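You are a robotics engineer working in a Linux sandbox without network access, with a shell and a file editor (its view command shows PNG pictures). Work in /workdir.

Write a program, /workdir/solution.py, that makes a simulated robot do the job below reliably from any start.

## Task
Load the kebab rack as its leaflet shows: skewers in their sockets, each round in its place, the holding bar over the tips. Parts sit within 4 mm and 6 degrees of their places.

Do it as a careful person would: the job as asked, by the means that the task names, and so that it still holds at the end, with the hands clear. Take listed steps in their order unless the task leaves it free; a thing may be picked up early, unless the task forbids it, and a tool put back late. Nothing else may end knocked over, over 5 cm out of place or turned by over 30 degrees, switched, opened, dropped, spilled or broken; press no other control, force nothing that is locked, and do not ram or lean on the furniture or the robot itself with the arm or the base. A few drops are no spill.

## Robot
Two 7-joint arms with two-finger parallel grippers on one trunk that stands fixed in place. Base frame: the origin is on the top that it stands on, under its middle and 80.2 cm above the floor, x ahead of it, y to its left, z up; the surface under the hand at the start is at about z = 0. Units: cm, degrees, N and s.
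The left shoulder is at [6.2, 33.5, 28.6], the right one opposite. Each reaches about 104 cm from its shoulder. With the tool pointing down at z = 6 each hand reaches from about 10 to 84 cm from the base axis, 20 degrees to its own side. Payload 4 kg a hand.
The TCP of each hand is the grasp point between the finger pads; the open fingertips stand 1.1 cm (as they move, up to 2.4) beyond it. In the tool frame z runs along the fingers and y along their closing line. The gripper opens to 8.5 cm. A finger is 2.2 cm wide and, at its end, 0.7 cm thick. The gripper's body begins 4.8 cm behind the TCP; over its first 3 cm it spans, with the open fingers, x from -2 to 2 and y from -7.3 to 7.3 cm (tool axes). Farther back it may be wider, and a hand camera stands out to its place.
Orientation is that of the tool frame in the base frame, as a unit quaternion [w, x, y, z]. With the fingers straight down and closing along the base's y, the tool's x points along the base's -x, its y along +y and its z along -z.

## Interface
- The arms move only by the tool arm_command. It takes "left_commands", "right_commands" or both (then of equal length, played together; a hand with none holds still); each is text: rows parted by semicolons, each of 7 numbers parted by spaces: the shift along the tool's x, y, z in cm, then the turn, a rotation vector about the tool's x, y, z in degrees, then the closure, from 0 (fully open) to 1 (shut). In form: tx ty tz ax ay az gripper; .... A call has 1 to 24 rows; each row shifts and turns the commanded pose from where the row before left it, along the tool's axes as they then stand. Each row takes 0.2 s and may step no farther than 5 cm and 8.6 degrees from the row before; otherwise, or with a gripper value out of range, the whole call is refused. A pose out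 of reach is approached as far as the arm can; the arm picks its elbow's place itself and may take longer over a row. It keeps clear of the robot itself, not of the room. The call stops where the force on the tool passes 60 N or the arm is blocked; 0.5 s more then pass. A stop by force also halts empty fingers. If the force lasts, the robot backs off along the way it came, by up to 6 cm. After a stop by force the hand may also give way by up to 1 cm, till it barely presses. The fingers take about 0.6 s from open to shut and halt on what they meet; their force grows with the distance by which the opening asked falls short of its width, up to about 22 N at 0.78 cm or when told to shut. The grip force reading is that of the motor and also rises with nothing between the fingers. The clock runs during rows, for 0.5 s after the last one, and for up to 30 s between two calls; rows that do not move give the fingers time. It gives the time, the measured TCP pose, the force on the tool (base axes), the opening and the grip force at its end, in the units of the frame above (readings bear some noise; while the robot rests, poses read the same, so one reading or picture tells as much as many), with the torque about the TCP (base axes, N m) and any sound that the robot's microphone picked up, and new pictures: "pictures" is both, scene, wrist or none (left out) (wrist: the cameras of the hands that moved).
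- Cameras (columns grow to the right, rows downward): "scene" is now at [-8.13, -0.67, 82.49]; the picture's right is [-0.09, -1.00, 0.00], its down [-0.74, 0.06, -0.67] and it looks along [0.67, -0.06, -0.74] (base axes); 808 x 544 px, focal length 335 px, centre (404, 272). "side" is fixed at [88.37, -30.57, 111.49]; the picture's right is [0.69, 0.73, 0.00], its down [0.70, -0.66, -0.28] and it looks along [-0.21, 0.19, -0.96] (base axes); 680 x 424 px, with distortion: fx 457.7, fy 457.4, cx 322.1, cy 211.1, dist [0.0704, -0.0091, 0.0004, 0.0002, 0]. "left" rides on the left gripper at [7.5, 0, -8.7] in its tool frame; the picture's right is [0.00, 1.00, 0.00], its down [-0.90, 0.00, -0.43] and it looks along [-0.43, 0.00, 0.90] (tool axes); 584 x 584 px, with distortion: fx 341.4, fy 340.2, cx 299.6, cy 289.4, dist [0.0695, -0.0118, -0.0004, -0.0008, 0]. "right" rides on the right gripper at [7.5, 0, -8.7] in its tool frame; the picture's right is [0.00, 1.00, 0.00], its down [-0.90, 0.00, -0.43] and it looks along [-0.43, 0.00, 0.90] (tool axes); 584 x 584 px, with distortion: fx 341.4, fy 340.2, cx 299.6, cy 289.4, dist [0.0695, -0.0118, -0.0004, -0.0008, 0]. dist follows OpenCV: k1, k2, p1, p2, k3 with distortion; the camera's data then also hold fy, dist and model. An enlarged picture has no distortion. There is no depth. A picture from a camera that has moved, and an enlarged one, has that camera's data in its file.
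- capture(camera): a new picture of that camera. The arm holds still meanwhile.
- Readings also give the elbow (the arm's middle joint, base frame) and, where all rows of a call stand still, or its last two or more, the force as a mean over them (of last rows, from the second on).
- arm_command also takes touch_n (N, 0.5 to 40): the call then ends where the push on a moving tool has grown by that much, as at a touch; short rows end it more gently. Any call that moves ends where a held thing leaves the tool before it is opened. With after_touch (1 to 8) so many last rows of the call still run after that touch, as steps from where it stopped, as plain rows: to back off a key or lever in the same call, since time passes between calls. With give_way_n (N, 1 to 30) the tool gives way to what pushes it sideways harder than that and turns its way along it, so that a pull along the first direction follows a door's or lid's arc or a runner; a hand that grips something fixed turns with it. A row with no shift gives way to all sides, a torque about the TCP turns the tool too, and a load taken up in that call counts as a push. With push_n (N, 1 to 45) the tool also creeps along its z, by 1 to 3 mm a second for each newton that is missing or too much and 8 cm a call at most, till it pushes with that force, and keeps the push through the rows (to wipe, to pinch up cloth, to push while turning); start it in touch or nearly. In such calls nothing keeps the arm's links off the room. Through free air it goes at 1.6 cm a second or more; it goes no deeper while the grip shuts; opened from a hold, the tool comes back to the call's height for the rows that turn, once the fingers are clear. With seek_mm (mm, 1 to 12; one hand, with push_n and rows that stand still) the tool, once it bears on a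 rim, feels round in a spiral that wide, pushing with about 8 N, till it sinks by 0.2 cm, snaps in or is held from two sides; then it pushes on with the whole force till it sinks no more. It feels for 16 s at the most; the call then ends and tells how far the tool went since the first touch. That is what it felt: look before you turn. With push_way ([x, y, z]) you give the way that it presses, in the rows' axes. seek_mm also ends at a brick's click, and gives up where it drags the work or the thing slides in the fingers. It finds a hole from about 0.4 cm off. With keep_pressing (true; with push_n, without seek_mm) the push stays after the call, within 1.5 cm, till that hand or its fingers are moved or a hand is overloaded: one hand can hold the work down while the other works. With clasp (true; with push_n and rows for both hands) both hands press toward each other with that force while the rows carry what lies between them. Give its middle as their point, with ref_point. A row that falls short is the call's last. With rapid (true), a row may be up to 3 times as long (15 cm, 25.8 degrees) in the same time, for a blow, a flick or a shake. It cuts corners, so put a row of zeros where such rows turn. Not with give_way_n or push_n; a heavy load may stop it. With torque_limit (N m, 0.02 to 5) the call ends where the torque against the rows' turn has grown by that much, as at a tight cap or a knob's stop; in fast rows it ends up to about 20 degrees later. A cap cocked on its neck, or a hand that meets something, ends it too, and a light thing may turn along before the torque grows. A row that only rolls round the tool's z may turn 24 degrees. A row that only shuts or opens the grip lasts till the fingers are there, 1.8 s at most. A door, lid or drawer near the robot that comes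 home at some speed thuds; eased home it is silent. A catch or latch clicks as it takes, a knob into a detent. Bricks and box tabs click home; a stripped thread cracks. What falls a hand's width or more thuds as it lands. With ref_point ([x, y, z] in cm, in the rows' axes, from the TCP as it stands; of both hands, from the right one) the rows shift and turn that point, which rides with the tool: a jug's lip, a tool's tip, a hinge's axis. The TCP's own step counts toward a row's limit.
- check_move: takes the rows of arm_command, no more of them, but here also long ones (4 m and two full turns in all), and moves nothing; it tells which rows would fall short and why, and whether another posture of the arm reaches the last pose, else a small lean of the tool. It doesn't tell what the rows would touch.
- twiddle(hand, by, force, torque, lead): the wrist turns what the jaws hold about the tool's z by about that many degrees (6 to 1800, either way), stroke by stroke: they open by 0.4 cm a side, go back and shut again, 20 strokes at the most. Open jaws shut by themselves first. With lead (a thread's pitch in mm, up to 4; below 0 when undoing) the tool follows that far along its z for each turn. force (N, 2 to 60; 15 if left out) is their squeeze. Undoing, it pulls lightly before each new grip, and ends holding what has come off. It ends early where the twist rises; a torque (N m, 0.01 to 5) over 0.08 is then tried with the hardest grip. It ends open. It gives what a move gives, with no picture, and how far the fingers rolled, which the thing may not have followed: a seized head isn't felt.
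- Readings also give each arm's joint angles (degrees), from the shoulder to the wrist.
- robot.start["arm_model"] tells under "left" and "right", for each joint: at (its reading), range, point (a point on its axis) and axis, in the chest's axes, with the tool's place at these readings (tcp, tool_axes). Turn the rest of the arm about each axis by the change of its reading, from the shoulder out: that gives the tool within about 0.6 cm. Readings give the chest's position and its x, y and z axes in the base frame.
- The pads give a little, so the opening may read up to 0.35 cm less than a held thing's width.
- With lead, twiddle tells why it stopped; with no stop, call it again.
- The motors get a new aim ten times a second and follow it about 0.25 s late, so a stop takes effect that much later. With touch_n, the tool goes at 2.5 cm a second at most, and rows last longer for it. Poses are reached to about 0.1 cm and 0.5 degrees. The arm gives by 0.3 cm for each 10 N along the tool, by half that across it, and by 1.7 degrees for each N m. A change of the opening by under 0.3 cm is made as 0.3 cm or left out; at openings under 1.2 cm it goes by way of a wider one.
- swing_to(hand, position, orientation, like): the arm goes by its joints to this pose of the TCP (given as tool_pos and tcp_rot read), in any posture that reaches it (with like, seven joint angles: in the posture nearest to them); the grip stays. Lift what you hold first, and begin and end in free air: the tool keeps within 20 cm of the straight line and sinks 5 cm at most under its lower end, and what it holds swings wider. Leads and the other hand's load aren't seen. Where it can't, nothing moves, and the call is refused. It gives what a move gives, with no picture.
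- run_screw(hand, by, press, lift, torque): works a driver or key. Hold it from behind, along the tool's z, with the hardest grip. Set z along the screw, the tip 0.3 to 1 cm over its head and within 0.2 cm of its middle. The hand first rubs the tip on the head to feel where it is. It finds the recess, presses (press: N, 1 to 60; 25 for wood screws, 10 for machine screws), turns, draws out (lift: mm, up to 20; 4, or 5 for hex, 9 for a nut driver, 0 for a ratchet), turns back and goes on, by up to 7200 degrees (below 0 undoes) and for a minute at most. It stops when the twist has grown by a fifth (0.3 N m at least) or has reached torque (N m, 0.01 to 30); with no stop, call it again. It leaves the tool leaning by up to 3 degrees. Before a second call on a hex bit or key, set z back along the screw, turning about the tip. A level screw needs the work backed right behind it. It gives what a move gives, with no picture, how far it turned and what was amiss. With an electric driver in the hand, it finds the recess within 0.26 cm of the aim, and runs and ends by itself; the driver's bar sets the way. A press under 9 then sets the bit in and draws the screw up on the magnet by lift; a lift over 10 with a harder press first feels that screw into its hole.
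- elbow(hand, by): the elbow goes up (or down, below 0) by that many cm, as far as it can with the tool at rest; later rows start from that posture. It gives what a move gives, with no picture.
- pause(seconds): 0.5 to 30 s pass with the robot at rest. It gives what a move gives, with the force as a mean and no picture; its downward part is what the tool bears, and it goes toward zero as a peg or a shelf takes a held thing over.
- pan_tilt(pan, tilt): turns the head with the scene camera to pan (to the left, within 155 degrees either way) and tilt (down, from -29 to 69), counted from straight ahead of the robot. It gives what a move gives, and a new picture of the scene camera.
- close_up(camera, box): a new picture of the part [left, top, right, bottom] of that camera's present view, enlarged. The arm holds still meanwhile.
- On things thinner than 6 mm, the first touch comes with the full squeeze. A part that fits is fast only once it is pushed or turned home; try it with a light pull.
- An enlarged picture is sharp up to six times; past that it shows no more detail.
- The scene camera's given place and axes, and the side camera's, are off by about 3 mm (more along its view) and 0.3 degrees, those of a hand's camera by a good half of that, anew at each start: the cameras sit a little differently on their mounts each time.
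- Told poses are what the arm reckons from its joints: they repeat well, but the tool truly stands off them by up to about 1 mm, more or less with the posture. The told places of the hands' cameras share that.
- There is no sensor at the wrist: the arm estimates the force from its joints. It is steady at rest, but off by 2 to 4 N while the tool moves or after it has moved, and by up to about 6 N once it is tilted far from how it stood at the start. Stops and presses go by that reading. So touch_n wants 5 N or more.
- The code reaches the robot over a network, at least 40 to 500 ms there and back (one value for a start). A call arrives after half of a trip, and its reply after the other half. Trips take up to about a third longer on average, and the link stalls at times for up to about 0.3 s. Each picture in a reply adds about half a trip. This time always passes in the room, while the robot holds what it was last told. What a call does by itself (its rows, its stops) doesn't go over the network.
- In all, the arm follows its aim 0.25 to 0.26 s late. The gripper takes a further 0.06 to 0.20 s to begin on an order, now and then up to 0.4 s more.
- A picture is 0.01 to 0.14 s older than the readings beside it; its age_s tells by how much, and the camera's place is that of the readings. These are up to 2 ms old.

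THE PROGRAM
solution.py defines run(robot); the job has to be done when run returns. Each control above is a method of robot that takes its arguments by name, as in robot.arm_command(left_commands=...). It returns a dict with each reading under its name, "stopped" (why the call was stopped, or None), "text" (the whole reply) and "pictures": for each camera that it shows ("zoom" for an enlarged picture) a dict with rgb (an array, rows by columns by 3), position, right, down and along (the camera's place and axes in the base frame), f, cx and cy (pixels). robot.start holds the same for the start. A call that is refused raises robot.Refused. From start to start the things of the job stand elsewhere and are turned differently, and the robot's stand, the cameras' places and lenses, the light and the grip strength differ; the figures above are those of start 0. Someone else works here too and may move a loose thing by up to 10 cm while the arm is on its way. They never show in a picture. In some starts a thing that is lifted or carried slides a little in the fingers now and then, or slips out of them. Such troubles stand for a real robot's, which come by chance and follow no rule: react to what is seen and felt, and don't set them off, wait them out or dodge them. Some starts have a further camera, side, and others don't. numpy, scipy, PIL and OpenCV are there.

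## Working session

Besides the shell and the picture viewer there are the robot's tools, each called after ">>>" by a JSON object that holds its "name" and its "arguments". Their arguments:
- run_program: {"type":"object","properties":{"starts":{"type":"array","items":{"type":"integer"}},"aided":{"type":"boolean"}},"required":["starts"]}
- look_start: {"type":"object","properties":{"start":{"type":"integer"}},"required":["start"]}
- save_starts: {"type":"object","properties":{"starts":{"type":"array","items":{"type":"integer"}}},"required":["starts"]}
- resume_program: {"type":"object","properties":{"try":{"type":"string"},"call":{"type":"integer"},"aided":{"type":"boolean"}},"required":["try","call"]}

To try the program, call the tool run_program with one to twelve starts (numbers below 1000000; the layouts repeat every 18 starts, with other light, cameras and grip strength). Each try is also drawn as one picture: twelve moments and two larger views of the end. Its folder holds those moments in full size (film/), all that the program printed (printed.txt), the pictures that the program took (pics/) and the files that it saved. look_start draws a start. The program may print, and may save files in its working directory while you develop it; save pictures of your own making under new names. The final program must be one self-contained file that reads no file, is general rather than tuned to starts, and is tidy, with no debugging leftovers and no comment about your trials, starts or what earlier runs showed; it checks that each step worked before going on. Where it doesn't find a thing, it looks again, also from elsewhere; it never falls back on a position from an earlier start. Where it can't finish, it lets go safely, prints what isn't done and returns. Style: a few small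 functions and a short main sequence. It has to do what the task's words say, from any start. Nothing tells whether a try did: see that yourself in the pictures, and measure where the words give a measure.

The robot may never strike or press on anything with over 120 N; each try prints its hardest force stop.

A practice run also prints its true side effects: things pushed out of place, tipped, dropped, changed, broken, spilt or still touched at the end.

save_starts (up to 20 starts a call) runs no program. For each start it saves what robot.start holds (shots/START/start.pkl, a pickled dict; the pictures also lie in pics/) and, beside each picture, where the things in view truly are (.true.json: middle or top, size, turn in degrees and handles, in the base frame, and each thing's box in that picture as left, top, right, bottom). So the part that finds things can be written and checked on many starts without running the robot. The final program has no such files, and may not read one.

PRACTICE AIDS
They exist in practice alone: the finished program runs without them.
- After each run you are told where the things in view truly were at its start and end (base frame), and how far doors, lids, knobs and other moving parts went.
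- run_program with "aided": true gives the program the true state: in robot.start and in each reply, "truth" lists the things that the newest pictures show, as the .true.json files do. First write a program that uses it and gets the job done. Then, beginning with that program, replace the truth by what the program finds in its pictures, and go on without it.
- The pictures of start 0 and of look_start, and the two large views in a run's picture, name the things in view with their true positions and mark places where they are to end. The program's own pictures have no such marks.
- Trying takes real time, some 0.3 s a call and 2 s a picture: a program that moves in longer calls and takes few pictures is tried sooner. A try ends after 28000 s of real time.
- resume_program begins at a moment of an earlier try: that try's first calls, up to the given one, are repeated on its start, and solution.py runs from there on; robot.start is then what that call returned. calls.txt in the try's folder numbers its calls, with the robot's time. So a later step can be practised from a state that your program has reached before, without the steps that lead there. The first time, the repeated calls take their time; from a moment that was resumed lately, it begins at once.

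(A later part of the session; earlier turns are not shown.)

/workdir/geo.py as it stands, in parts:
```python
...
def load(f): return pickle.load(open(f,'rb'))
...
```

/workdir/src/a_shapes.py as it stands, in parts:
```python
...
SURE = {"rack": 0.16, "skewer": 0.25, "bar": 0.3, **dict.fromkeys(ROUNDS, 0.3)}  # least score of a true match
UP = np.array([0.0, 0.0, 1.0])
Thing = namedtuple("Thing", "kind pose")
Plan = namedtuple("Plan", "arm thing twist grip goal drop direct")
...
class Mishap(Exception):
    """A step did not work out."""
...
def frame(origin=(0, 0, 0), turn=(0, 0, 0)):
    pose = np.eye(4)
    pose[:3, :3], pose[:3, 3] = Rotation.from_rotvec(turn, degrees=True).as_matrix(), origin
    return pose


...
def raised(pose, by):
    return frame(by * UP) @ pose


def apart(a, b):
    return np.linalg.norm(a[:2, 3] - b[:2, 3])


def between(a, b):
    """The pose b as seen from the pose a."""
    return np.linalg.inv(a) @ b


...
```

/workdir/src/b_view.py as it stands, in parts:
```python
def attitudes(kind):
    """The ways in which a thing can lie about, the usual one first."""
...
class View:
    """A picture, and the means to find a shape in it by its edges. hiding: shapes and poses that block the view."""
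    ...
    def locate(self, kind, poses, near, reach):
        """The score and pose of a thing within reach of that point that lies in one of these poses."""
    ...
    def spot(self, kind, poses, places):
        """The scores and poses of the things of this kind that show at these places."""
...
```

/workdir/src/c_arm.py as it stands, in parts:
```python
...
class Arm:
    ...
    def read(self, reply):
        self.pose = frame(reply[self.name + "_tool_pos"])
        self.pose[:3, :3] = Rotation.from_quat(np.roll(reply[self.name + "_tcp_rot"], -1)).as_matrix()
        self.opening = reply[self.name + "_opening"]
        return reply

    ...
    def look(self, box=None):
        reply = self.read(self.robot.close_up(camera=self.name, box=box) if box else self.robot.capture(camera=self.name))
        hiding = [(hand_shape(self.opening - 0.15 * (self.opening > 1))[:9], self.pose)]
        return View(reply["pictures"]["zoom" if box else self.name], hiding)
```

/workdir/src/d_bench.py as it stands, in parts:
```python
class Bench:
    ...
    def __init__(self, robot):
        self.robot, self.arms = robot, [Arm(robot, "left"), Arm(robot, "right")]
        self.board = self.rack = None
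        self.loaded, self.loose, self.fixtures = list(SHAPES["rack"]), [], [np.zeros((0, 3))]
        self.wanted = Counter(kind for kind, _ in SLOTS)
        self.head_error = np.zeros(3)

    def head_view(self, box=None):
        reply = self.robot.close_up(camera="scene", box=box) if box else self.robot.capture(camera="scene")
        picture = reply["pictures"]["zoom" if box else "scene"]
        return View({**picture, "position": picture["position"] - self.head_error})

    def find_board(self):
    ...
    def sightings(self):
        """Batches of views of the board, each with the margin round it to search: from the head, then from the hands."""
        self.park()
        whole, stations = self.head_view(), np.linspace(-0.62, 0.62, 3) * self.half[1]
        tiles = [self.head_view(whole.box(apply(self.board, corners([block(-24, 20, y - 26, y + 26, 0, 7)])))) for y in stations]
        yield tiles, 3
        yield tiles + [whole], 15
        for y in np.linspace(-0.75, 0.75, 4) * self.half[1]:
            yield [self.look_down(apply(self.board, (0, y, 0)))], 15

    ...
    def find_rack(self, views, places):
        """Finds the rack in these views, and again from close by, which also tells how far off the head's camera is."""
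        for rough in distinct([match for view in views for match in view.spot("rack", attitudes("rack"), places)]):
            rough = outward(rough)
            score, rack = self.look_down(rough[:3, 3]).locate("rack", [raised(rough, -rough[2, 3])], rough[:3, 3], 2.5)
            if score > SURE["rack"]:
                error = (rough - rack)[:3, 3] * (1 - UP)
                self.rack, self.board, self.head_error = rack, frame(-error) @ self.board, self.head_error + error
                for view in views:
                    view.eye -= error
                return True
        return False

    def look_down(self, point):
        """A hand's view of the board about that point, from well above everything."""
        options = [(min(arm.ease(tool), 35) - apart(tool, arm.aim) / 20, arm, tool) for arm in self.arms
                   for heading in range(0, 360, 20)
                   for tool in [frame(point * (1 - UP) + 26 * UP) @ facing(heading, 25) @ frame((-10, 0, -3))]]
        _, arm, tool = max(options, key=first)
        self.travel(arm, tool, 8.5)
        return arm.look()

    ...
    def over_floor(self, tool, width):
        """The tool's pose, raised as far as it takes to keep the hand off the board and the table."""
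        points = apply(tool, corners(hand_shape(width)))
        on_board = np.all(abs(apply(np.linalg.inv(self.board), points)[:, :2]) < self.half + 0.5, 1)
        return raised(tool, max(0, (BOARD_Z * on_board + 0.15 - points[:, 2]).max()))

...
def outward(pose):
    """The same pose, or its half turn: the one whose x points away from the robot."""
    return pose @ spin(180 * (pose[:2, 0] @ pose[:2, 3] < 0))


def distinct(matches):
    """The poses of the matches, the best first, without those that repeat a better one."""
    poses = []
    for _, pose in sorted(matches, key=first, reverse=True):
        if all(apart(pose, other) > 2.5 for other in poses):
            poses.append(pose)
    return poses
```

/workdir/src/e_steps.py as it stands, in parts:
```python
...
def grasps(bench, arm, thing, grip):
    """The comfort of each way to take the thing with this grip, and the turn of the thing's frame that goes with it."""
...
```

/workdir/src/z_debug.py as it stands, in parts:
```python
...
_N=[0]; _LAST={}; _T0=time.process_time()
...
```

```bash
cd /workdir && cat src/e_steps.py src/z_debug.py mk.sh dev.py
```

```text
def grip_of(kind, lean):
    """The tool's pose in the frame of the thing that it grips with this lean."""
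    how = HANDLING[kind]
    return frame(how.height * UP) @ facing(90, lean) @ frame(-how.pad * UP)


def hover_over(kind, tool, goal):
    """Where the tool waits over the goal, a little aside, so that its camera sees both the load and the goal."""
    how = HANDLING[kind]
    return frame(spin(azimuth(tool[:3, 1]) + 90)[:3, :2] @ how.aside) @ raised(tool, how.hover - goal[2, 3])


def comfort(arm, tools, room):
    """Up to about 1, the more so with joints and hand far from their limits; below 0 where it won't do."""
    ease = min(map(arm.ease, tools))
    return min((ease - 3) / 25, (room - 0.25) / 1.5, 1) + ease / 500 * (ease > 3 and room > 0.25)


def grasps(bench, arm, thing, grip):
    """The comfort of each way to take the thing with this grip, and the turn of the thing's frame that goes with it."""
    points, width = bench.obstacles(arm, thing.pose, 30, but=thing), HANDLING[thing.kind].width
    for flip, angle in product((0,) if thing.kind == "skewer" else (0, 180), HANDLING[thing.kind].angles):
        twist = frame(turn=(0, flip, 0)) @ spin(angle)
        tool = thing.pose @ twist @ grip
        if tool[2, 2] < -0.5 and arm.ease(tool) > 0:
            lifted = bench.over_floor(tool, width)
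            room = distance(hand_shape(width), lifted, points).min(initial=9)
            yield comfort(arm, [lifted, raised(lifted, LOOK)], room) - 2 * abs(tool[2, 1]) - (lifted - tool)[2, 3] ** 2, twist


def seats(bench, arm, kind, grip, goal, slide):
    """The comfort of each way to bring a gripped thing to the goal, its pose there, and how far above it to let go."""
    points, hand = bench.obstacles(arm, goal, 30), hand_shape(HANDLING[kind].width - 0.7)
    for angle in HANDLING[kind].angles:
        tool = goal @ spin(angle) @ grip
        for drop in np.arange(0, slide + 0.01, 0.4) if arm.ease(tool) > 0 else ():
            room = distance(hand, raised(tool, drop), points).min(initial=9)
            if room > 0.6:
                tools = [tool, hover_over(kind, tool, goal), raised(tool, HANDLING[kind].hover - goal[2, 3])]
                yield comfort(arm, tools, room + slide) * (1 - drop / 10), spin(angle), drop
                break


def free_spots(bench, arm, kind):
    """Poses in which a thing can be put down on the board, near the rack."""
    points = bench.obstacles(arm, bench.rack, 60)
    poses = [frame(spot) @ frame(-bench.rack[:3, 3]) @ bench.rack @ HANDLING[kind].lying
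             for spot in sorted(apply(bench.board, grid(*(bench.half - 6), 6)), key=lambda spot: apart(frame(spot), bench.rack))]
    shape = SHAPES[kind] if kind == "bar" else [tube(9 if kind == "skewer" else 2, -2, 2)]
    return [pose for pose in poses if distance(shape, pose, points).min(initial=9) > 3
            and distance([block(-6, 6, -15, 15, 0, 9)], bench.rack, pose[:3, 3]) > 3][:6]


def make_plan(bench, kind, slot):
    """The best way to take a thing of this kind to its slot, or failing that to a spot from where that can be done."""
    how, things = HANDLING[kind], [thing for thing in bench.loose if thing.kind == kind]
    for leans, direct in ((how.leans, True), (how.leans + how.odd_leans, False)):
        plans = []
        for arm, (rank, lean) in product(bench.arms, enumerate(leans)):
            grip = grip_of(kind, lean)
            ease, twist, thing = max(((*grasp, thing) for thing in things for grasp in grasps(bench, arm, thing, grip)),
                                     key=first, default=(-1, None, None))
            if ease > 0:
                for goal in [bench.rack @ slot] if direct else free_spots(bench, arm, kind):
                    slide = 6 * (direct and kind in ROUNDS)
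                    for seat, turn, drop in seats(bench, arm, kind, grip, goal, slide):
                        score = min(ease, seat) + 0.3 * (ease + seat) - 0.1 * rank - apart(thing.pose, arm.home) / 150
                        plans += [(score, Plan(arm, thing, twist, grip, between(bench.rack, goal) @ turn, drop, direct))] * (seat > 0)
        if plans:
            return max(plans, key=first)[1]
    raise Mishap(f"no {kind} is in reach" if things else f"no {kind} is in sight")


def pick(bench, plan):
    """Looks at the thing from above and takes it. Tells whether it did; if it lies otherwise than planned, it only notes that."""
    arm, (kind, pose), width = plan.arm, plan.thing, HANDLING[plan.thing.kind].width
    bench.travel(arm, raised(pose @ plan.twist @ plan.grip, LOOK), width)
    score, seen = arm.look().locate(kind, attitudes(kind), pose[:3, 3], 3.0)
    if score < SURE[kind]:
        raise Mishap(f"the {kind} is not where it was")
    bench.loose = [thing for thing in bench.loose if thing is not plan.thing] + [Thing(kind, seen)]
    _, twist = max(((np.trace((seen @ twist @ plan.grip)[:3, :3].T @ arm.aim[:3, :3]), twist)
                    for ease, twist in grasps(bench, arm, bench.loose[-1], plan.grip) if ease > 0), key=first, default=(0, None))
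    if twist is None or np.linalg.norm(turn_of(between(arm.aim, seen @ twist @ plan.grip))) > 15:
        return False
    tool = bench.over_floor(seen @ twist @ plan.grip, width)
    if not (arm.go(raised(tool, LOOK - 1), raised(tool, HANDLING[kind].near)) and arm.go(tool, touch_n=8)):
        raise Mishap(f"the fingers met something beside the {kind}")
    score, now = arm.look().fit(resting(kind, seen), seen, slack(kind, seen))
    if score < 0.7 * SURE[kind] or apart(now, seen) > 0.6:
        raise Mishap(f"the {kind} has moved")
    arm.jaws(0)
    if abs(arm.opening - THICKNESS[kind]) > 0.1 * THICKNESS[kind] + 0.1:
        arm.jaws(width)
        raise Mishap(f"the fingers missed the {kind}")
    bench.loose.pop()
    bench.fixtures += [apply(seen, surface(resting(kind, seen)[3:]))] if resting(kind, seen) is SHAPES["held up"] else []
    arm.load = Thing(kind, between(arm.pose, seen @ twist))
    if not arm.go(raised(arm.aim, 4), step=1.0) or not arm.load:
        raise Mishap(f"the {kind} did not come up")
    return True


def sight(bench, arm):
    """Measures the load and the rack from where the hand is, with one camera, so that its errors cancel."""
    kind, view = arm.load.kind, arm.look()
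    shape, pose = SHAPES[kind], arm.pose @ arm.load.pose
    close = view if kind == "bar" else arm.look(view.box(apply(pose, surface(shape) * 1.1 + grid(0.7, 0.7, 1.4)[:, None]).reshape(-1, 3)))
    score, pose = close.fit(shape, pose, slack(kind, pose) * 1.5, tries=40)
    if score < 0.7 * SURE[kind]:
        raise Mishap(f"the {kind} can't be made out in the fingers")
    arm.load = Thing(kind, between(arm.pose, pose))
    view.hiding.append((shape, pose))
    score, rack = view.fit(bench.loaded, bench.rack, slack("rack", bench.rack))
    if score < 0.7 * SURE["rack"]:
        bench.rack = None
        raise Mishap("the rack is not where it was")
    bench.rack = rack


def lower(arm, goal, drop):
    """Feels the load down onto the goal; tells whether it went far enough to be let go, or has gone on by itself."""
    how, grip = HANDLING[arm.load.kind], np.linalg.inv(arm.load.pose)
    tool, entry = goal @ grip, how.entry - goal[2, 3]
    if not (arm.go(raised(tool, entry + 1.7)) and arm.go(raised(tool, entry + 0.6), step=0.5, touch_n=8)):
        return not arm.load
    tool = frame((raised(tool, entry + 0.6) @ between(grip, np.eye(4)) - arm.pose @ np.linalg.inv(grip))[:3, 3] * (1 - UP)) @ tool
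    if arm.go(raised(tool, entry - 1.2), step=0.2, touch_n=7):
        arm.go(raised(tool, drop + 0.1), step=0.5, touch_n=7)
    return not arm.load or (arm.pose - tool)[2, 3] < max(0.9, entry - 3)


def place(bench, plan):
    """Brings the load into its slot, lets go and checks that it sits there."""
    arm, kind, how = plan.arm, plan.thing.kind, HANDLING[plan.thing.kind]
    for nudge in ((0, 0, 0), (0, 0, 0), (0, 0.12, 0), (0, -0.12, 0), (0.12, 0, 0), (-0.12, 0, 0)):
        goal = bench.rack @ plan.goal
        bench.travel(arm, hover_over(kind, goal @ np.linalg.inv(arm.load.pose), goal))
        sight(bench, arm)
        goal = bench.rack @ plan.goal
        seated = lower(arm, goal @ frame(nudge), plan.drop)
        if seated:
            arm.jaws(how.width - 0.7)
        arm.rise((goal @ plan.grip)[2, 3] + how.hover - goal[2, 3])
        if not arm.load:
            break
    else:
        raise Mishap(f"the {kind} won't go into its place")
    view = arm.look()
    view.hiding.append((bench.loaded, bench.rack))
    score, pose = view.fit(SHAPES[kind], goal, slack(kind, goal))
    if score < 0.7 * SURE[kind] or apart(pose, goal) > 0.5 or abs(pose - goal)[2, 3] > 0.8:
        raise Mishap(f"the {kind} does not sit in its place")


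def put_down(bench, arm, goal):
    """Sets the load down on the board at the goal."""
    kind = arm.load.kind
    tool = bench.over_floor(goal @ np.linalg.inv(arm.load.pose), HANDLING[kind].width)
    bench.travel(arm, raised(tool, 5))
    arm.go(raised(tool, -0.2), touch_n=6)
    arm.jaws(HANDLING[kind].width)
    arm.rise(tool[2, 3] + LOOK)
    bench.loose.append(Thing(kind, goal))


def let_go(bench):
    """Frees both hands: a load goes onto the board, and the hands up and out of the way."""
    for arm in bench.arms:
        arm.rise(19)
        if arm.load and bench.board is not None:
            kind, grip = arm.load.kind, np.linalg.inv(arm.load.pose)
            goals = [(ease, spot @ turn) for spot in free_spots(bench, arm, kind) for ease, turn, _ in seats(bench, arm, kind, grip, spot, 0)]
            put_down(bench, arm, max(goals, key=first)[1])
            arm.rise(19)
    bench.park()


def fill(bench, kind, slot):
    """Fills one slot of the rack; after a mishap it takes stock and tries again."""
    mishaps = 0
    for _ in range(12):
        try:
            plan = make_plan(bench, kind, slot)
            if not pick(bench, plan):
                continue
            if plan.direct:
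                place(bench, plan)
                return bench.add(kind, slot)
            put_down(bench, plan.arm, bench.rack @ plan.goal)
        except Mishap as mishap:
            print(f"Trying again: {mishap}.")
            mishaps += 1
            let_go(bench)
            bench.survey(thorough=mishaps > 2)
    raise Mishap(f"the {kind} could not be placed")


def run(robot):
    bench, to_do = Bench(robot), list(SLOTS)
    try:
        for arm in bench.arms:
            arm.rise(40)
            arm.swing_home()
        bench.find_board()
        bench.survey()
        while to_do:
            fill(bench, *to_do[0])
            to_do.pop(0)
        bench.park()
        print("The rack is loaded.")
    except (Mishap, robot.Refused) as trouble:
        print(f"Stopped, as {trouble}. Not placed:", ", ".join(kind for kind, _ in to_do) or "nothing")
        with suppress(Mishap, robot.Refused):
            let_go(bench)


# ---------------- development only
import pickle, time, traceback
_N=[0]; _LAST={}; _T0=time.process_time()
np.set_printoptions(precision=2,suppress=True,linewidth=200)
def _say(*a): print(f"[{_LAST.get('clock',0):.0f}]",*a)
class _Spy:
    def __init__(s,r): s.r=r; s.start=r.start; s.Refused=r.Refused
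    def __getattr__(s,name):
        def call(**k):
            rep=getattr(s.r,name)(**k)
            _LAST['clock']=rep['clock']; _LAST['rep']=rep
            if rep.get('pictures'):
                _LAST['truth']=rep.get('truth',[]); _N[0]+=1
                for cam,p in rep['pictures'].items():
                    o=dict(p,truth=_LAST['truth'],cam=k.get('camera'),**{q:rep[q] for q in rep if q.endswith(('_pos','_rot','_opening'))}); o['rgb']=cv2.imencode('.png',p['rgb'])[1]
                    pickle.dump(o,open(f'{_N[0]:03d}.pkl','wb'))
            ex=[l for l in rep['text'].split('\n') if any(w in l for w in ('reach','sound','hear','thud','left the'))]
            if rep['stopped'] or ex:
                h='left' if 'left_commands' in k else 'right'
                _say('   !',name,h,rep['stopped'],ex,rep[h+'_tool_pos'],rep[h+'_ft_force'],'open',rep[h+'_opening'],np.round(rep[h+'_joint angles']))
            return rep
        return call
def _true(kind,pose):
    c=[t for t in _LAST.get('truth',[]) if kind in t['name']]
    if not c: return ''
    mid=apply(pose,(0,0,{'skewer':4.2,'rack':7.6}.get(kind,0)))
    t=min(c,key=lambda t:np.linalg.norm(t['centre']-mid))
    return f"err {mid-t['centre']} truetilt {t['tilt']}"+(f" yawerr {wrap(2*(azimuth(pose[:3,1])-t['yaw']))/2:.1f}" if kind in('bar','rack') else '')
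def _tilt(p): return np.degrees(np.arccos(min(1,abs(p[2,2]))))
def _kind(shape): return next((k for k,v in SHAPES.items() if v is shape),'rack').replace('held up','skewer')
_depth=[0]
def _wrap(owner,name,show,quiet=False):
    f=owner[name] if isinstance(owner,dict) else getattr(owner,name)
    def g(*a,**k):
        _depth[0]+=quiet; t=time.process_time()
        try: out=f(*a,**k)
        finally: _depth[0]-=quiet
        if not _depth[0]: show(out,time.process_time()-t,*a,**k)
        return out
    if isinstance(owner,dict): owner[name]=g
    else: setattr(owner,name,g)
_wrap(View,'fit',lambda o,t,v,shape,pose,*a,**k:_say(f'  fit #{_N[0]}',_kind(shape),f'{o[0]:.2f} moved',between(pose,o[1])[:3,3],f'tilt {_tilt(o[1]):.1f}',_true(_kind(shape),o[1])))
_wrap(View,'locate',lambda o,t,v,kind,*a,**k:_say(f'  locate #{_N[0]}',kind,f'{o[0]:.2f}',o[1][:3,3],f'tilt {_tilt(o[1]):.0f}',_true(kind,o[1])),True)
_wrap(View,'spot',lambda o,t,v,kind,*a,**k:o and _say(f'  spot {kind} {t:.0f}s',*[f'{s:.2f}{p[:2,3].round(1)}t{_tilt(p):.0f}' for s,p in o]),True)
_wrap(Bench,'survey',lambda o,t,b,*a,**k:_say(f'survey {t:.0f}s',len(b.loose),'of',sum(b.wanted.values()),'head',b.head_error))
_wrap(globals(),'make_plan',lambda p,t,*a:_say(f'PLAN {t:.0f}s',p.thing.kind,p.thing.pose[:3,3],p.arm.name,'lean %.0f'%_tilt(p.grip),'h %.0f'%azimuth((p.thing.pose@p.twist@p.grip)[:3,0]),'-> %.0f'%azimuth((a[0].rack@p.goal@p.grip)[:3,0]),p.goal[:3,3],'drop %.1f'%p.drop,'' if p.direct else 'PUT DOWN'))
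_wrap(globals(),'lower',lambda o,t,arm,goal,drop:_say('  lower',o,'off',between(goal,arm.pose@arm.load.pose)[:3,3] if arm.load else None,'F',_LAST['rep'][arm.name+'_ft_force'],'open',arm.opening,'J',np.round(_LAST['rep'][arm.name+'_joint angles'])))
_run=run
def run(robot):
    try: _run(_Spy(robot))
    except Exception: print(traceback.format_exc())
    _say('cpu',round(time.process_time()-_T0))
#!/bin/sh
cd /workdir
if [ "$1" = final ]; then cat src/[a-y]_*.py > solution.py; else cat src/*.py > solution.py; fi
python -c "import solution" && wc -l solution.py
import pickle,glob,cv2,numpy as np,time,json
exec(''.join(open(f).read() for f in sorted(glob.glob('/workdir/src/[a-y]_*.py'))))
np.set_printoptions(precision=2,suppress=True,linewidth=160)
def L(f):
    p=pickle.load(open(f,'rb'))
    if p['rgb'].ndim<3: p['rgb']=cv2.imdecode(p['rgb'],1)
    return p
def draw(v,items,crop=None,size=440,label=''):
    im=v.camera['rgb'][:,:,::-1]
    uvs=[v.project(apply(pose,v.visible(shape,pose,v.hiding)[0])) for shape,pose in items]
    allv=np.vstack(uvs) if uvs else np.zeros((0,2))
    if crop is None:
        if len(allv)==0: allv=np.array([[0,0],im.shape[1::-1]])
        c=(allv.min(0)+allv.max(0))/2; h=max((allv.max(0)-allv.min(0)).max()/2*1.25,20); crop=(c[0]-h,c[1]-h,2*h,2*h)
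    s=size/crop[2]
    M=np.array([[s,0,-(crop[0]-.5)*s-.5],[0,s,-(crop[1]-.5)*s-.5]])
    out=cv2.warpAffine(im,M,(size,int(crop[3]*s)),flags=cv2.INTER_CUBIC)
    for k,uv in enumerate(uvs):
        for p in (uv-crop[:2])*s-.5: cv2.circle(out,(int(p[0]*16),int(p[1]*16)),18,[(0,0,255),(0,255,0),(255,0,255)][k%3],-1,cv2.LINE_AA,4)
    cv2.putText(out,label,(3,14),0,0.45,(0,255,255),1,cv2.LINE_AA)
    return out
def sheet(tiles,f,cols=4):
    h=max(t.shape[0] for t in tiles); w=max(t.shape[1] for t in tiles)
    W=np.zeros((h*((len(tiles)+cols-1)//cols),w*cols,3),np.uint8)
    for i,t in enumerate(tiles): W[i//cols*h:i//cols*h+t.shape[0],i%cols*w:i%cols*w+t.shape[1]]=t
    cv2.imwrite(f,W)
def tilt(p): return np.degrees(np.arccos(min(1,abs(p[2,2]))))
```

>>> {"name": "run_program", "arguments": {"starts": [14], "aided": true}}

```text
start 14: the program ran to its end; ended at 19 s after 5 calls; force stops 0; side effects: none; picture: runs/013_start14/film.png
truly, at the start (base frame, cm): steel skewer middle [67.5, 16.0, 7.8], turned 90.0 degrees; steel skewer middle [67.5, 23.0, 7.8], turned 90.0 degrees; steel skewer middle [67.5, 30.0, 7.8], turned 90.0 degrees; corn round middle [57.5, -26.9, 2.2], turned 169.0 degrees; onion round middle [43.3, -31.7, 2.2], turned -78.0 degrees; zucchini round middle [50.8, -49.1, 2.2], turned 128.0 degrees; sausage round middle [64.2, -30.8, 2.2], turned -177.0 degrees; corn round middle [66.1, -44.3, 2.2], turned 20.0 degrees; sausage round middle [48.9, -40.4, 2.2], turned 176.0 degrees; zucchini round middle [72.5, -18.3, 2.2], turned 41.0 degrees; sausage round middle [76.2, -46.6, 2.2], turned 52.0 degrees; onion round middle [75.1, -26.1, 2.2], turned -35.0 degrees; holding bar middle [52.5, 23.0, 2.6], turned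 90.0 degrees; kebab leaflet middle [27.3, -10.9, 13.3], turned 86.0 degrees; tea towel middle [25.2, -47.9, 2.3], its own corners [[35.9, -48.9, 0.3], [29.6, -38.6, 0.4], [29.6, -45.0, 6.1], [12.4, -63.4, 0.8]], 23% lying open; kebab rack middle [58.5, -7.0, 7.6], turned 90.0 degrees
truly, at the end (base frame, cm): steel skewer middle [67.5, 16.0, 7.8], turned 90.0 degrees; steel skewer middle [67.5, 23.0, 7.8], turned 90.0 degrees; steel skewer middle [67.5, 30.0, 7.8], turned 90.0 degrees; corn round middle [57.5, -26.9, 2.2], turned 169.0 degrees; onion round middle [43.3, -31.7, 2.2], turned -78.0 degrees; zucchini round middle [50.8, -49.1, 2.2], turned 128.0 degrees; sausage round middle [64.2, -30.8, 2.2], turned -177.0 degrees; corn round middle [66.1, -44.3, 2.2], turned 20.0 degrees; sausage round middle [48.9, -40.4, 2.2], turned 176.0 degrees; zucchini round middle [72.5, -18.3, 2.2], turned 41.0 degrees; sausage round middle [76.2, -46.6, 2.2], turned 52.0 degrees; onion round middle [75.1, -26.1, 2.2], turned -35.0 degrees; holding bar middle [52.5, 23.0, 2.6], turned 90.0 degrees; tea towel middle [25.2, -47.9, 2.3], its own corners [[35.9, -48.9, 0.3], [29.6, -38.6, 0.4], [29.6, -45.0, 6.1], [12.4, -63.4, 0.8]], 23% lying open
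Traceback (most recent call last):
  File "solution.py", line 874, in run
    try: _run(_Spy(robot))
         ~~~~^^^^^^^^^^^^^
  File "solution.py", line 812, in run
    bench.find_board()
    ~~~~~~~~~~~~~~~~^^
  File "solution.py", line 470, in find_board
    view = self.head_view()
  File "solution.py", line 460, in head_view
    reply = self.robot.close_up(camera="scene", box=box) if box else self.robot.capture(camera="scene")
                                                                     ~~~~~~~~~~~~~~~~~~^^^^^^^^^^^^^^^^
  File "solution.py", line 835, in call
    _LAST['clock']=rep['clock']; _LAST['rep']=rep
                   ~~~^^^^^^^^^
KeyError: 'clock'

[19] cpu 0
```

```bash
cd /workdir && ls old; grep -n "capture\|close_up" old/* | head -20; tail -5 runs/013_start14/calls.txt; python - <<'E'
import pickle,glob
p=pickle.load(open(sorted(glob.glob('runs/011_start14/*.pkl'))[3],'rb')); print({k:(v if k not in('rgb','truth') else '..') for k,v in p.items()}); print(p.get('truth',[None])[:1])
E
```

```text
aided.py
motion.py
old/aided.py:9:    r = arm.robot.close_up(camera=cam, box=box) if box else arm.robot.capture(camera=cam)
1 1.4 s arm_command
2 6.9 s swing_to
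3 7.8 s arm_command
4 18.8 s swing_to
5 19.0 s capture
{'position': array([69.05,  1.08, 24.12]), 'right': array([-9.804e-01, -1.970e-01, -4.000e-04]), 'down': array([-0.1384,  0.6876,  0.7127]), 'along': array([-0.1401,  0.6988, -0.7015]), 'f': 1109.3, 'cx': 290.5, 'cy': 322.1, 'age_s': 0.038, 'rgb': '..', 'pose': array([[ 1.85577883e-01, -9.80432811e-01, -6.56684965e-02,
         6.71000000e+01],
       [-9.20954477e-01, -1.96844537e-01,  3.36296120e-01,
         1.08600000e+01],
       [-3.42642235e-01, -1.93142637e-03, -9.39463979e-01,
         1.83900000e+01],
       [ 0.00000000e+00,  0.00000000e+00,  0.00000000e+00,
         1.00000000e+00]]), 'truth': '..', 'opening': 0.59, 'hand': 'left'}
[{'name': 'steel skewer', 'centre': [67.1, 11.1, 15.1], 'size': [2.8, 2.8, 13.6], 'yaw': 121.0, 'tilt': 0, 'foot_top_z': [8.3, 21.9]}]
```

```bash
cd /workdir && python - <<'E'
import re
p='src/c_arm.py'; s=open(p).read()
s=s.replace("reply = self.read(self.robot.close_up(camera=self.name, box=box) if box else self.robot.capture(camera=self.name))","reply = self.robot.close_up(camera=self.name, box=box) if box else self.robot.capture(camera=self.name)")
open(p,'w').write(s)
p='src/z_debug.py'; s=open(p).read()
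s=s.replace("_LAST['clock']=rep['clock']; _LAST['rep']=rep","if 'clock' in rep: _LAST['clock']=rep['clock']; _LAST['rep']=rep\n            elif not _N[0]: print(list(rep),rep['text'])")
s=s.replace("**{q:rep[q] for q in rep if q.endswith","**{q:w for q,w in _LAST['rep'].items() if q.endswith")
s=s.replace("if rep['stopped'] or ex:","if rep.get('stopped') or ex:")
open(p,'w').write(s)
E
./mk.sh
```

```text
877 solution.py
```

>>> {"name": "run_program", "arguments": {"starts": [14], "aided": true}}

```text
start 14: the program ran to its end; ended at 164 s after 31 calls; force stops 0; side effects: none; picture: runs/014_start14/film.png
truly, at the start (base frame, cm): steel skewer middle [67.5, 16.0, 7.8], turned 90.0 degrees; steel skewer middle [67.5, 23.0, 7.8], turned 90.0 degrees; steel skewer middle [67.5, 30.0, 7.8], turned 90.0 degrees; corn round middle [57.5, -26.9, 2.2], turned 169.0 degrees; onion round middle [43.3, -31.7, 2.2], turned -78.0 degrees; zucchini round middle [50.8, -49.1, 2.2], turned 128.0 degrees; sausage round middle [64.2, -30.8, 2.2], turned -177.0 degrees; corn round middle [66.1, -44.3, 2.2], turned 20.0 degrees; sausage round middle [48.9, -40.4, 2.2], turned 176.0 degrees; zucchini round middle [72.5, -18.3, 2.2], turned 41.0 degrees; sausage round middle [76.2, -46.6, 2.2], turned 52.0 degrees; onion round middle [75.1, -26.1, 2.2], turned -35.0 degrees; holding bar middle [52.5, 23.0, 2.6], turned 90.0 degrees; kebab leaflet middle [27.3, -10.9, 13.3], turned 86.0 degrees; tea towel middle [25.2, -47.9, 2.3], its own corners [[35.9, -48.9, 0.3], [29.6, -38.6, 0.4], [29.6, -45.0, 6.1], [12.4, -63.4, 0.8]], 23% lying open; kebab rack middle [58.5, -7.0, 7.6], turned 90.0 degrees
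truly, at the end (base frame, cm): steel skewer middle [67.5, 16.0, 7.8], turned 90.0 degrees; steel skewer middle [67.5, 23.0, 7.8], turned 90.0 degrees; steel skewer middle [67.5, 30.0, 7.8], turned 90.0 degrees; corn round middle [57.5, -26.9, 2.2], turned 169.0 degrees; onion round middle [43.3, -31.7, 2.2], turned -78.0 degrees; zucchini round middle [50.8, -49.1, 2.2], turned 128.0 degrees; sausage round middle [64.2, -30.8, 2.2], turned -177.0 degrees; corn round middle [66.1, -44.3, 2.2], turned 20.0 degrees; sausage round middle [48.9, -40.4, 2.2], turned 176.0 degrees; zucchini round middle [72.5, -18.3, 2.2], turned 41.0 degrees; sausage round middle [76.2, -46.6, 2.2], turned 52.0 degrees; onion round middle [75.1, -26.1, 2.2], turned -35.0 degrees; holding bar middle [52.5, 23.0, 2.6], turned 90.0 degrees; tea towel middle [25.2, -47.9, 2.3], its own corners [[35.9, -48.9, 0.3], [29.6, -38.6, 0.4], [29.6, -45.0, 6.1], [12.4, -63.4, 0.8]], 23% lying open
['stopped', 'text', 'taken', 'truth', 'pictures'] taken
[19]   spot rack 8s 0.17[57.1 -7. ]t0 0.27[58.2 -7.1]t0
[19]   spot rack 10s 0.17[58.5 -7.1]t0
[19]   spot rack 9s 0.26[58.3 -7.1]t0 0.16[60.  -6.8]t0
[50]   locate #6 rack 0.00 [113.84 -16.66   0.  ] tilt 0 err [55.34 -9.66 -0.  ] truetilt 0 yawerr -0.7
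[50]   spot rack 8s 0.26[57.9 -7. ]t0
[50]   spot rack 12s 0.17[58.5 -7.1]t0
[50]   spot rack 12s 0.22[58.1 -7.1]t0
[50]   spot rack 13s 0.27[58.  -7.1]t0
[82]   locate #7 rack 0.00 [113.57 -16.75   0.  ] tilt 0 err [55.07 -9.75 -0.  ] truetilt 0 yawerr 0.0
[102]   spot rack 13s 0.42[58.3 -7. ]t0
[117]   locate #10 rack 0.00 [114.07 -16.53   0.  ] tilt 0 err [55.57 -9.53 -0.  ] truetilt 0 yawerr 0.2
[120]   spot rack 14s 0.42[58.4 -7.1]t0
[138]   locate #12 rack 0.00 [114.22 -16.7    0.  ] tilt 0 err [55.72 -9.7  -0.  ] truetilt 0 yawerr 0.0
Stopped, as the rack is not in sight. Not placed: skewer, skewer, skewer, corn, onion, zucchini, sausage, corn, sausage, zucchini, sausage, onion, bar
[164] cpu 120
```

```bash
cd /workdir && python - <<'E'
p='src/d_bench.py'; s=open(p).read()
s=s.replace("""        for rough in distinct([match for view in views for match in view.spot("rack", attitudes("rack"), places)]):
            rough = outward(rough)
            score, rack = self.look_down(rough[:3, 3]).locate("rack", [raised(rough, -rough[2, 3])], rough[:3, 3], 2.5)
""","""        for rough in (outward(pose) for view in views for pose in distinct(view.spot("rack", attitudes("rack"), places))):
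            score, rack = self.look_down(rough[:3, 3]).locate("rack", [frame(-rough[:3, 3]) @ rough], rough[:3, 3], 2.5)
""")
s=s.replace("np.linspace(-0.62, 0.62, 3) * self.half[1]","np.array([0, -0.62, 0.62]) * self.half[1]")
open(p,'w').write(s)
p='src/z_debug.py'; s=open(p).read()
s=s.replace("\n            elif not _N[0]: print(list(rep),rep['text'])","")
open(p,'w').write(s)
E
./mk.sh
```

```text
875 solution.py
```

>>> {"name": "run_program", "arguments": {"starts": [14], "aided": true}}

```text
start 14: the program ran to its end; ended at 35 s after 11 calls; force stops 0; side effects: none; picture: runs/015_start14/film.png
truly, at the start (base frame, cm): steel skewer middle [67.5, 16.0, 7.8], turned 90.0 degrees; steel skewer middle [67.5, 23.0, 7.8], turned 90.0 degrees; steel skewer middle [67.5, 30.0, 7.8], turned 90.0 degrees; corn round middle [57.5, -26.9, 2.2], turned 169.0 degrees; onion round middle [43.3, -31.7, 2.2], turned -78.0 degrees; zucchini round middle [50.8, -49.1, 2.2], turned 128.0 degrees; sausage round middle [64.2, -30.8, 2.2], turned -177.0 degrees; corn round middle [66.1, -44.3, 2.2], turned 20.0 degrees; sausage round middle [48.9, -40.4, 2.2], turned 176.0 degrees; zucchini round middle [72.5, -18.3, 2.2], turned 41.0 degrees; sausage round middle [76.2, -46.6, 2.2], turned 52.0 degrees; onion round middle [75.1, -26.1, 2.2], turned -35.0 degrees; holding bar middle [52.5, 23.0, 2.6], turned 90.0 degrees; kebab leaflet middle [27.3, -10.9, 13.3], turned 86.0 degrees; tea towel middle [25.2, -47.9, 2.3], its own corners [[35.9, -48.9, 0.3], [29.6, -38.6, 0.4], [29.6, -45.0, 6.1], [12.4, -63.4, 0.8]], 23% lying open; kebab rack middle [58.5, -7.0, 7.6], turned 90.0 degrees
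truly, at the end (base frame, cm): steel skewer middle [67.5, 16.0, 7.8], turned 90.0 degrees; steel skewer middle [67.5, 23.0, 7.8], turned 90.0 degrees; steel skewer middle [67.5, 30.0, 7.8], turned 90.0 degrees; corn round middle [57.5, -26.9, 2.2], turned 169.0 degrees; onion round middle [43.3, -31.7, 2.2], turned -78.0 degrees; zucchini round middle [50.8, -49.1, 2.2], turned 128.0 degrees; sausage round middle [64.2, -30.8, 2.2], turned -177.0 degrees; corn round middle [66.1, -44.3, 2.2], turned 20.0 degrees; sausage round middle [48.9, -40.4, 2.2], turned 176.0 degrees; zucchini round middle [72.5, -18.3, 2.2], turned 41.0 degrees; sausage round middle [76.2, -46.6, 2.2], turned 52.0 degrees; onion round middle [75.1, -26.1, 2.2], turned -35.0 degrees; holding bar middle [52.5, 23.0, 2.6], turned 90.0 degrees; kebab rack middle [58.5, -7.0, 7.6], turned 90.0 degrees; blue prep board middle [59.0, -7.0, 1.7], turned 90.0 degrees; kebab leaflet middle [27.3, -10.9, 13.3], turned 86.0 degrees
[19]   spot rack 10s 0.17[58.5 -7.1]t0
[35]   locate #6 rack 0.49 [58.35 -7.06 -0.13] tilt 0 err [-0.15 -0.06 -0.13] truetilt 0 yawerr 0.1
[35]   spot skewer 1s 0.55[66.5 15.7]t1 0.58[66.7 22.7]t1
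[35]   spot skewer 0s 0.48[66.5 29.6]t0 0.53[66.5 15.7]t1 0.52[66.5 22.6]t0
[35]   spot corn 1s 0.59[ 56.3 -26.6]t0 0.57[ 64.7 -43.8]t0
[35]   spot corn 1s 0.55[ 56.3 -26.7]t0 0.56[ 64.8 -43.9]t0
[35]   spot onion 1s 0.56[ 42.4 -31.4]t0 0.56[ 73.7 -25.9]t0
[35]   spot onion 1s 0.52[ 42.4 -31.4]t0 0.57[ 73.8 -25.9]t0
[35]   spot zucchini 0s 0.69[ 71.1 -18.2]t0
[35]   spot zucchini 1s 0.73[ 71.1 -18.2]t0 0.66[ 49.7 -48.6]t0
[35]   spot sausage 1s 0.67[ 62.9 -30.5]t0 0.62[ 74.6 -46.1]t0 0.72[ 47.8 -39.9]t0
[35]   spot sausage 1s 0.70[ 62.9 -30.5]t0 0.65[ 47.7 -39.9]t0 0.66[ 74.7 -46.1]t0
[35]   spot bar 4s 0.66[52.  22.8]t1
[35] survey 31s 13 of 13 head [ 0.19 -0.06  0.  ]
Traceback (most recent call last):
  File "solution.py", line 873, in run
    try: _run(_Spy(robot))
         ~~~~^^^^^^^^^^^^^
  File "solution.py", line 814, in run
    fill(bench, *to_do[0])
    ~~~~^^^^^^^^^^^^^^^^^^
  File "solution.py", line 790, in fill
    plan = make_plan(bench, kind, slot)
  File "solution.py", line 859, in g
    try: out=f(*a,**k)
             ~^^^^^^^^
  File "solution.py", line 674, in make_plan
    plans += [(score, Plan(arm, thing, twist, grip, between(bench.rack, goal) @ turn, drop, direct))] * (seat > 0)
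             ~~~~~~~~~~~~~~~~~~~~~~~~~~~~~~~~~~~~~~~~~~~~~~~~~~~~~~~~~~~~~~~~~~~~~~~~~~~~~~~~~~~~~~~~~^~~~~~~~~~~~
TypeError: can't multiply sequence by non-int of type 'numpy.bool'

[35] cpu 32
```

```bash
cd /workdir && python - <<'E'
p='src/d_bench.py'; s=open(p).read()
s=s.replace("        self.head_error = np.zeros(3)\n","")
s=s.replace("""        picture = reply["pictures"]["zoom" if box else "scene"]
        return View({**picture, "position": picture["position"] - self.head_error})
""","""        return View(reply["pictures"]["zoom" if box else "scene"])
""")
a=s.index('        """Finds the rack in these views'); b=s.index("    def look_down")
s=s[:a]+'''        """Finds the rack in these views, and then again from close by."""
        for rough in (outward(pose) for view in views for pose in distinct(view.spot("rack", attitudes("rack"), places))):
            close = self.look_down(rough[:3, 3])
            score, rack = close.locate("rack", [frame(-rough[:3, 3]) @ rough], rough[:3, 3], 2.5)
            if score > SURE["rack"]:
                self.rack = rack
                return True
        return False

    def review(self, view, thing):
        """Measures a loose thing and its neighbours anew in a hand's view; gives that thing as it now lies."""
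        for i, other in enumerate(self.loose):
            if apart(other.pose, thing.pose) < 12:
                poses = attitudes(other.kind) if other is thing else [frame(-other.pose[:3, 3] * (1 - UP)) @ other.pose]
                score, pose = view.locate(other.kind, poses, other.pose[:3, 3], 2.5)
                if score > SURE[other.kind]:
                    self.loose[i] = Thing(other.kind, pose)
                elif other is thing:
                    raise Mishap(f"the {thing.kind} is not where it was")
        return min(self.loose, key=lambda other: apart(other.pose, thing.pose))

'''+s[b:]
s=s.replace("< self.half + 0.5, 1)","< self.half + 2, 1)")
open(p,'w').write(s)
p='src/e_steps.py'; s=open(p).read()
s=s.replace("""                        plans += [(score, Plan(arm, thing, twist, grip, between(bench.rack, goal) @ turn, drop, direct))] * (seat > 0)
""","""                        if seat > 0:
                            plans.append((score, Plan(arm, thing, twist, grip, between(bench.rack, goal) @ turn, drop, direct)))
""")
s=s.replace("""    score, seen = arm.look().locate(kind, attitudes(kind), pose[:3, 3], 3.0)
    if score < SURE[kind]:
        raise Mishap(f"the {kind} is not where it was")
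    bench.loose = [thing for thing in bench.loose if thing is not plan.thing] + [Thing(kind, seen)]
""","""    thing = _, seen = bench.review(arm.look(), plan.thing)
""")
s=s.replace("grasps(bench, arm, bench.loose[-1], plan.grip)","grasps(bench, arm, thing, plan.grip)")
s=s.replace("    bench.loose.pop()\n","    bench.loose = [other for other in bench.loose if other is not thing]\n")
open(p,'w').write(s)
p='src/z_debug.py'; s=open(p).read()
s=s.replace(",'head',b.head_error))","))")
open(p,'w').write(s)
E
./mk.sh
```

```text
881 solution.py
```

>>> {"name": "run_program", "arguments": {"starts": [14], "aided": true}}

```text
start 14: the program ran to its end; ended at 1379 s after 294 calls; force stops 0; side effects: none; picture: runs/016_start14/film.png
truly, at the start (base frame, cm): steel skewer middle [67.5, 16.0, 7.8], turned 90.0 degrees; steel skewer middle [67.5, 23.0, 7.8], turned 90.0 degrees; steel skewer middle [67.5, 30.0, 7.8], turned 90.0 degrees; corn round middle [57.5, -26.9, 2.2], turned 169.0 degrees; onion round middle [43.3, -31.7, 2.2], turned -78.0 degrees; zucchini round middle [50.8, -49.1, 2.2], turned 128.0 degrees; sausage round middle [64.2, -30.8, 2.2], turned -177.0 degrees; corn round middle [66.1, -44.3, 2.2], turned 20.0 degrees; sausage round middle [48.9, -40.4, 2.2], turned 176.0 degrees; zucchini round middle [72.5, -18.3, 2.2], turned 41.0 degrees; sausage round middle [76.2, -46.6, 2.2], turned 52.0 degrees; onion round middle [75.1, -26.1, 2.2], turned -35.0 degrees; holding bar middle [52.5, 23.0, 2.6], turned 90.0 degrees; kebab leaflet middle [27.3, -10.9, 13.3], turned 86.0 degrees; tea towel middle [25.2, -47.9, 2.3], its own corners [[35.9, -48.9, 0.3], [29.6, -38.6, 0.4], [29.6, -45.0, 6.1], [12.4, -63.4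, 0.8]], 23% lying open; kebab rack middle [58.5, -7.0, 7.6], turned 90.0 degrees
truly, at the end (base frame, cm): steel skewer middle [58.5, -7.0, 8.4], turned 10.0 degrees; steel skewer middle [58.5, -14.0, 8.4], turned 0.0 degrees; steel skewer middle [53.1, 8.1, 2.9], turned 108.0 degrees; corn round middle [57.5, -26.9, 2.2], turned 169.0 degrees; onion round middle [43.3, -31.7, 2.2], turned -78.0 degrees; zucchini round middle [50.8, -49.1, 2.2], turned 128.0 degrees; sausage round middle [64.2, -30.8, 2.2], turned -177.0 degrees; corn round middle [66.1, -44.3, 2.2], turned 20.0 degrees; sausage round middle [48.9, -40.4, 2.2], turned 176.0 degrees; zucchini round middle [72.5, -18.3, 2.2], turned 41.0 degrees; sausage round middle [76.2, -46.6, 2.2], turned 52.0 degrees; onion round middle [75.1, -26.1, 2.2], turned -35.0 degrees; holding bar middle [52.5, 23.0, 2.6], turned 90.0 degrees; tea towel middle [25.2, -47.9, 2.3], its own corners [[35.9, -48.9, 0.3], [29.6, -38.6, 0.4], [29.6, -45.0, 6.1], [12.4, -63.4, 0.8]], 23% lying open
4.3 ] truetilt 83
Trying again: the skewer is not where it was.
[1276]   spot skewer 1s 0.31[66.6 22.6]t1
[1276]   spot corn 1s 0.56[ 64.9 -43.9]t0 0.59[ 56.4 -26.7]t0
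[1276]   spot corn 1s 0.57[ 64.9 -43.9]t0 0.56[ 56.5 -26.7]t0
[1276]   spot onion 1s 0.56[ 42.5 -31.4]t0 0.56[ 73.9 -26. ]t0
[1276]   spot onion 1s 0.52[ 42.5 -31.4]t0 0.57[ 73.9 -26. ]t0
[1276]   spot zucchini 0s 0.67[ 71.4 -18.3]t0
[1276]   spot zucchini 1s 0.66[ 49.9 -48.6]t0 0.69[ 71.4 -18.3]t0
[1276]   spot sausage 1s 0.66[ 63.1 -30.6]t0 0.62[ 74.9 -46.2]t0 0.71[ 48. -40.]t0
[1276]   spot sausage 1s 0.65[ 47.9 -40. ]t0 0.69[ 63.1 -30.6]t0 0.66[ 74.9 -46.2]t0
[1276]   spot bar 3s 0.68[52.3 22.8]t1
[1276]   spot skewer 5s 0.26[63.3 -7.5]t85
[1276]   spot skewer 8s 0.46[66.5 15.7]t1 0.33[ 56.6 -25.8]t2 0.40[ 72.4 -19. ]t83 0.35[ 47.8 -39.8]t1 0.37[ 64.1 -31.1]t83
[1276]   spot corn 1s 0.56[ 64.9 -43.9]t0 0.59[ 56.4 -26.7]t0
[1276]   spot corn 1s 0.57[ 64.9 -43.9]t0 0.56[ 56.5 -26.7]t0
[1276]   spot corn 1s 0.59[ 56.5 -26.8]t0 0.59[ 65. -44.]t0
[1276]   spot onion 1s 0.56[ 42.5 -31.4]t0 0.56[ 73.9 -26. ]t0
[1276]   spot onion 1s 0.52[ 42.5 -31.4]t0 0.57[ 73.9 -26. ]t0
[1276]   spot onion 1s 0.65[ 42.6 -31.5]t0 0.60[ 74. -26.]t0
[1276]   spot zucchini 0s 0.67[ 71.4 -18.3]t0
[1276]   spot zucchini 1s 0.66[ 49.9 -48.6]t0 0.69[ 71.4 -18.3]t0
[1276]   spot zucchini 1s 0.69[ 71.4 -18.3]t0 0.79[ 50.  -48.7]t0
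[1276]   spot sausage 1s 0.66[ 63.1 -30.6]t0 0.62[ 74.9 -46.2]t0 0.71[ 48. -40.]t0
[1276]   spot sausage 1s 0.65[ 47.9 -40. ]t0 0.69[ 63.1 -30.6]t0 0.66[ 74.9 -46.2]t0
[1276]   spot sausage 1s 0.77[ 48. -40.]t0 0.78[ 63.2 -30.6]t0 0.51[ 75.  -46.2]t0
[1276]   spot bar 5s 0.68[52.3 22.8]t1
[1310]   spot corn 1s 0.61[ 57.2 -27.2]t0 0.61[ 65.7 -44.2]t0
[1310]   spot onion 1s 0.41[ 43.2 -31.8]t0
[1310]   spot sausage 2s 0.62[ 48.8 -40.4]t0 0.66[ 63.8 -31. ]t0 0.69[ 75.7 -46.5]t0
[1325]   spot skewer 7s 0.37[ 27.4 -20.6]t83
[1325]   spot corn 1s 0.67[ 57.3 -26.9]t0
[1325]   spot onion 1s 0.37[ 42.7 -31.7]t20 0.45[ 74.7 -26.1]t0
[1325]   spot zucchini 1s 0.72[ 72.  -18.4]t0 0.34[ 50.7 -48.7]t0
[1325]   spot sausage 1s 0.68[ 63.8 -30.7]t0 0.64[ 48.9 -40.1]t0
[1342]   spot skewer 7s 0.27[32.1  9.5]t85
[1364]   spot skewer 5s 0.30[53.6 37.7]t81 0.29[50.9 37.8]t81 0.31[67.4 15.7]t1
[1364]   spot bar 3s 0.65[52.5 22.8]t0
[1364] survey 123s 11 of 11
Stopped, as the skewer could not be placed. Not placed: skewer, corn, onion, zucchini, sausage, corn, sausage, zucchini, sausage, onion, bar
[1379] cpu 1554
```

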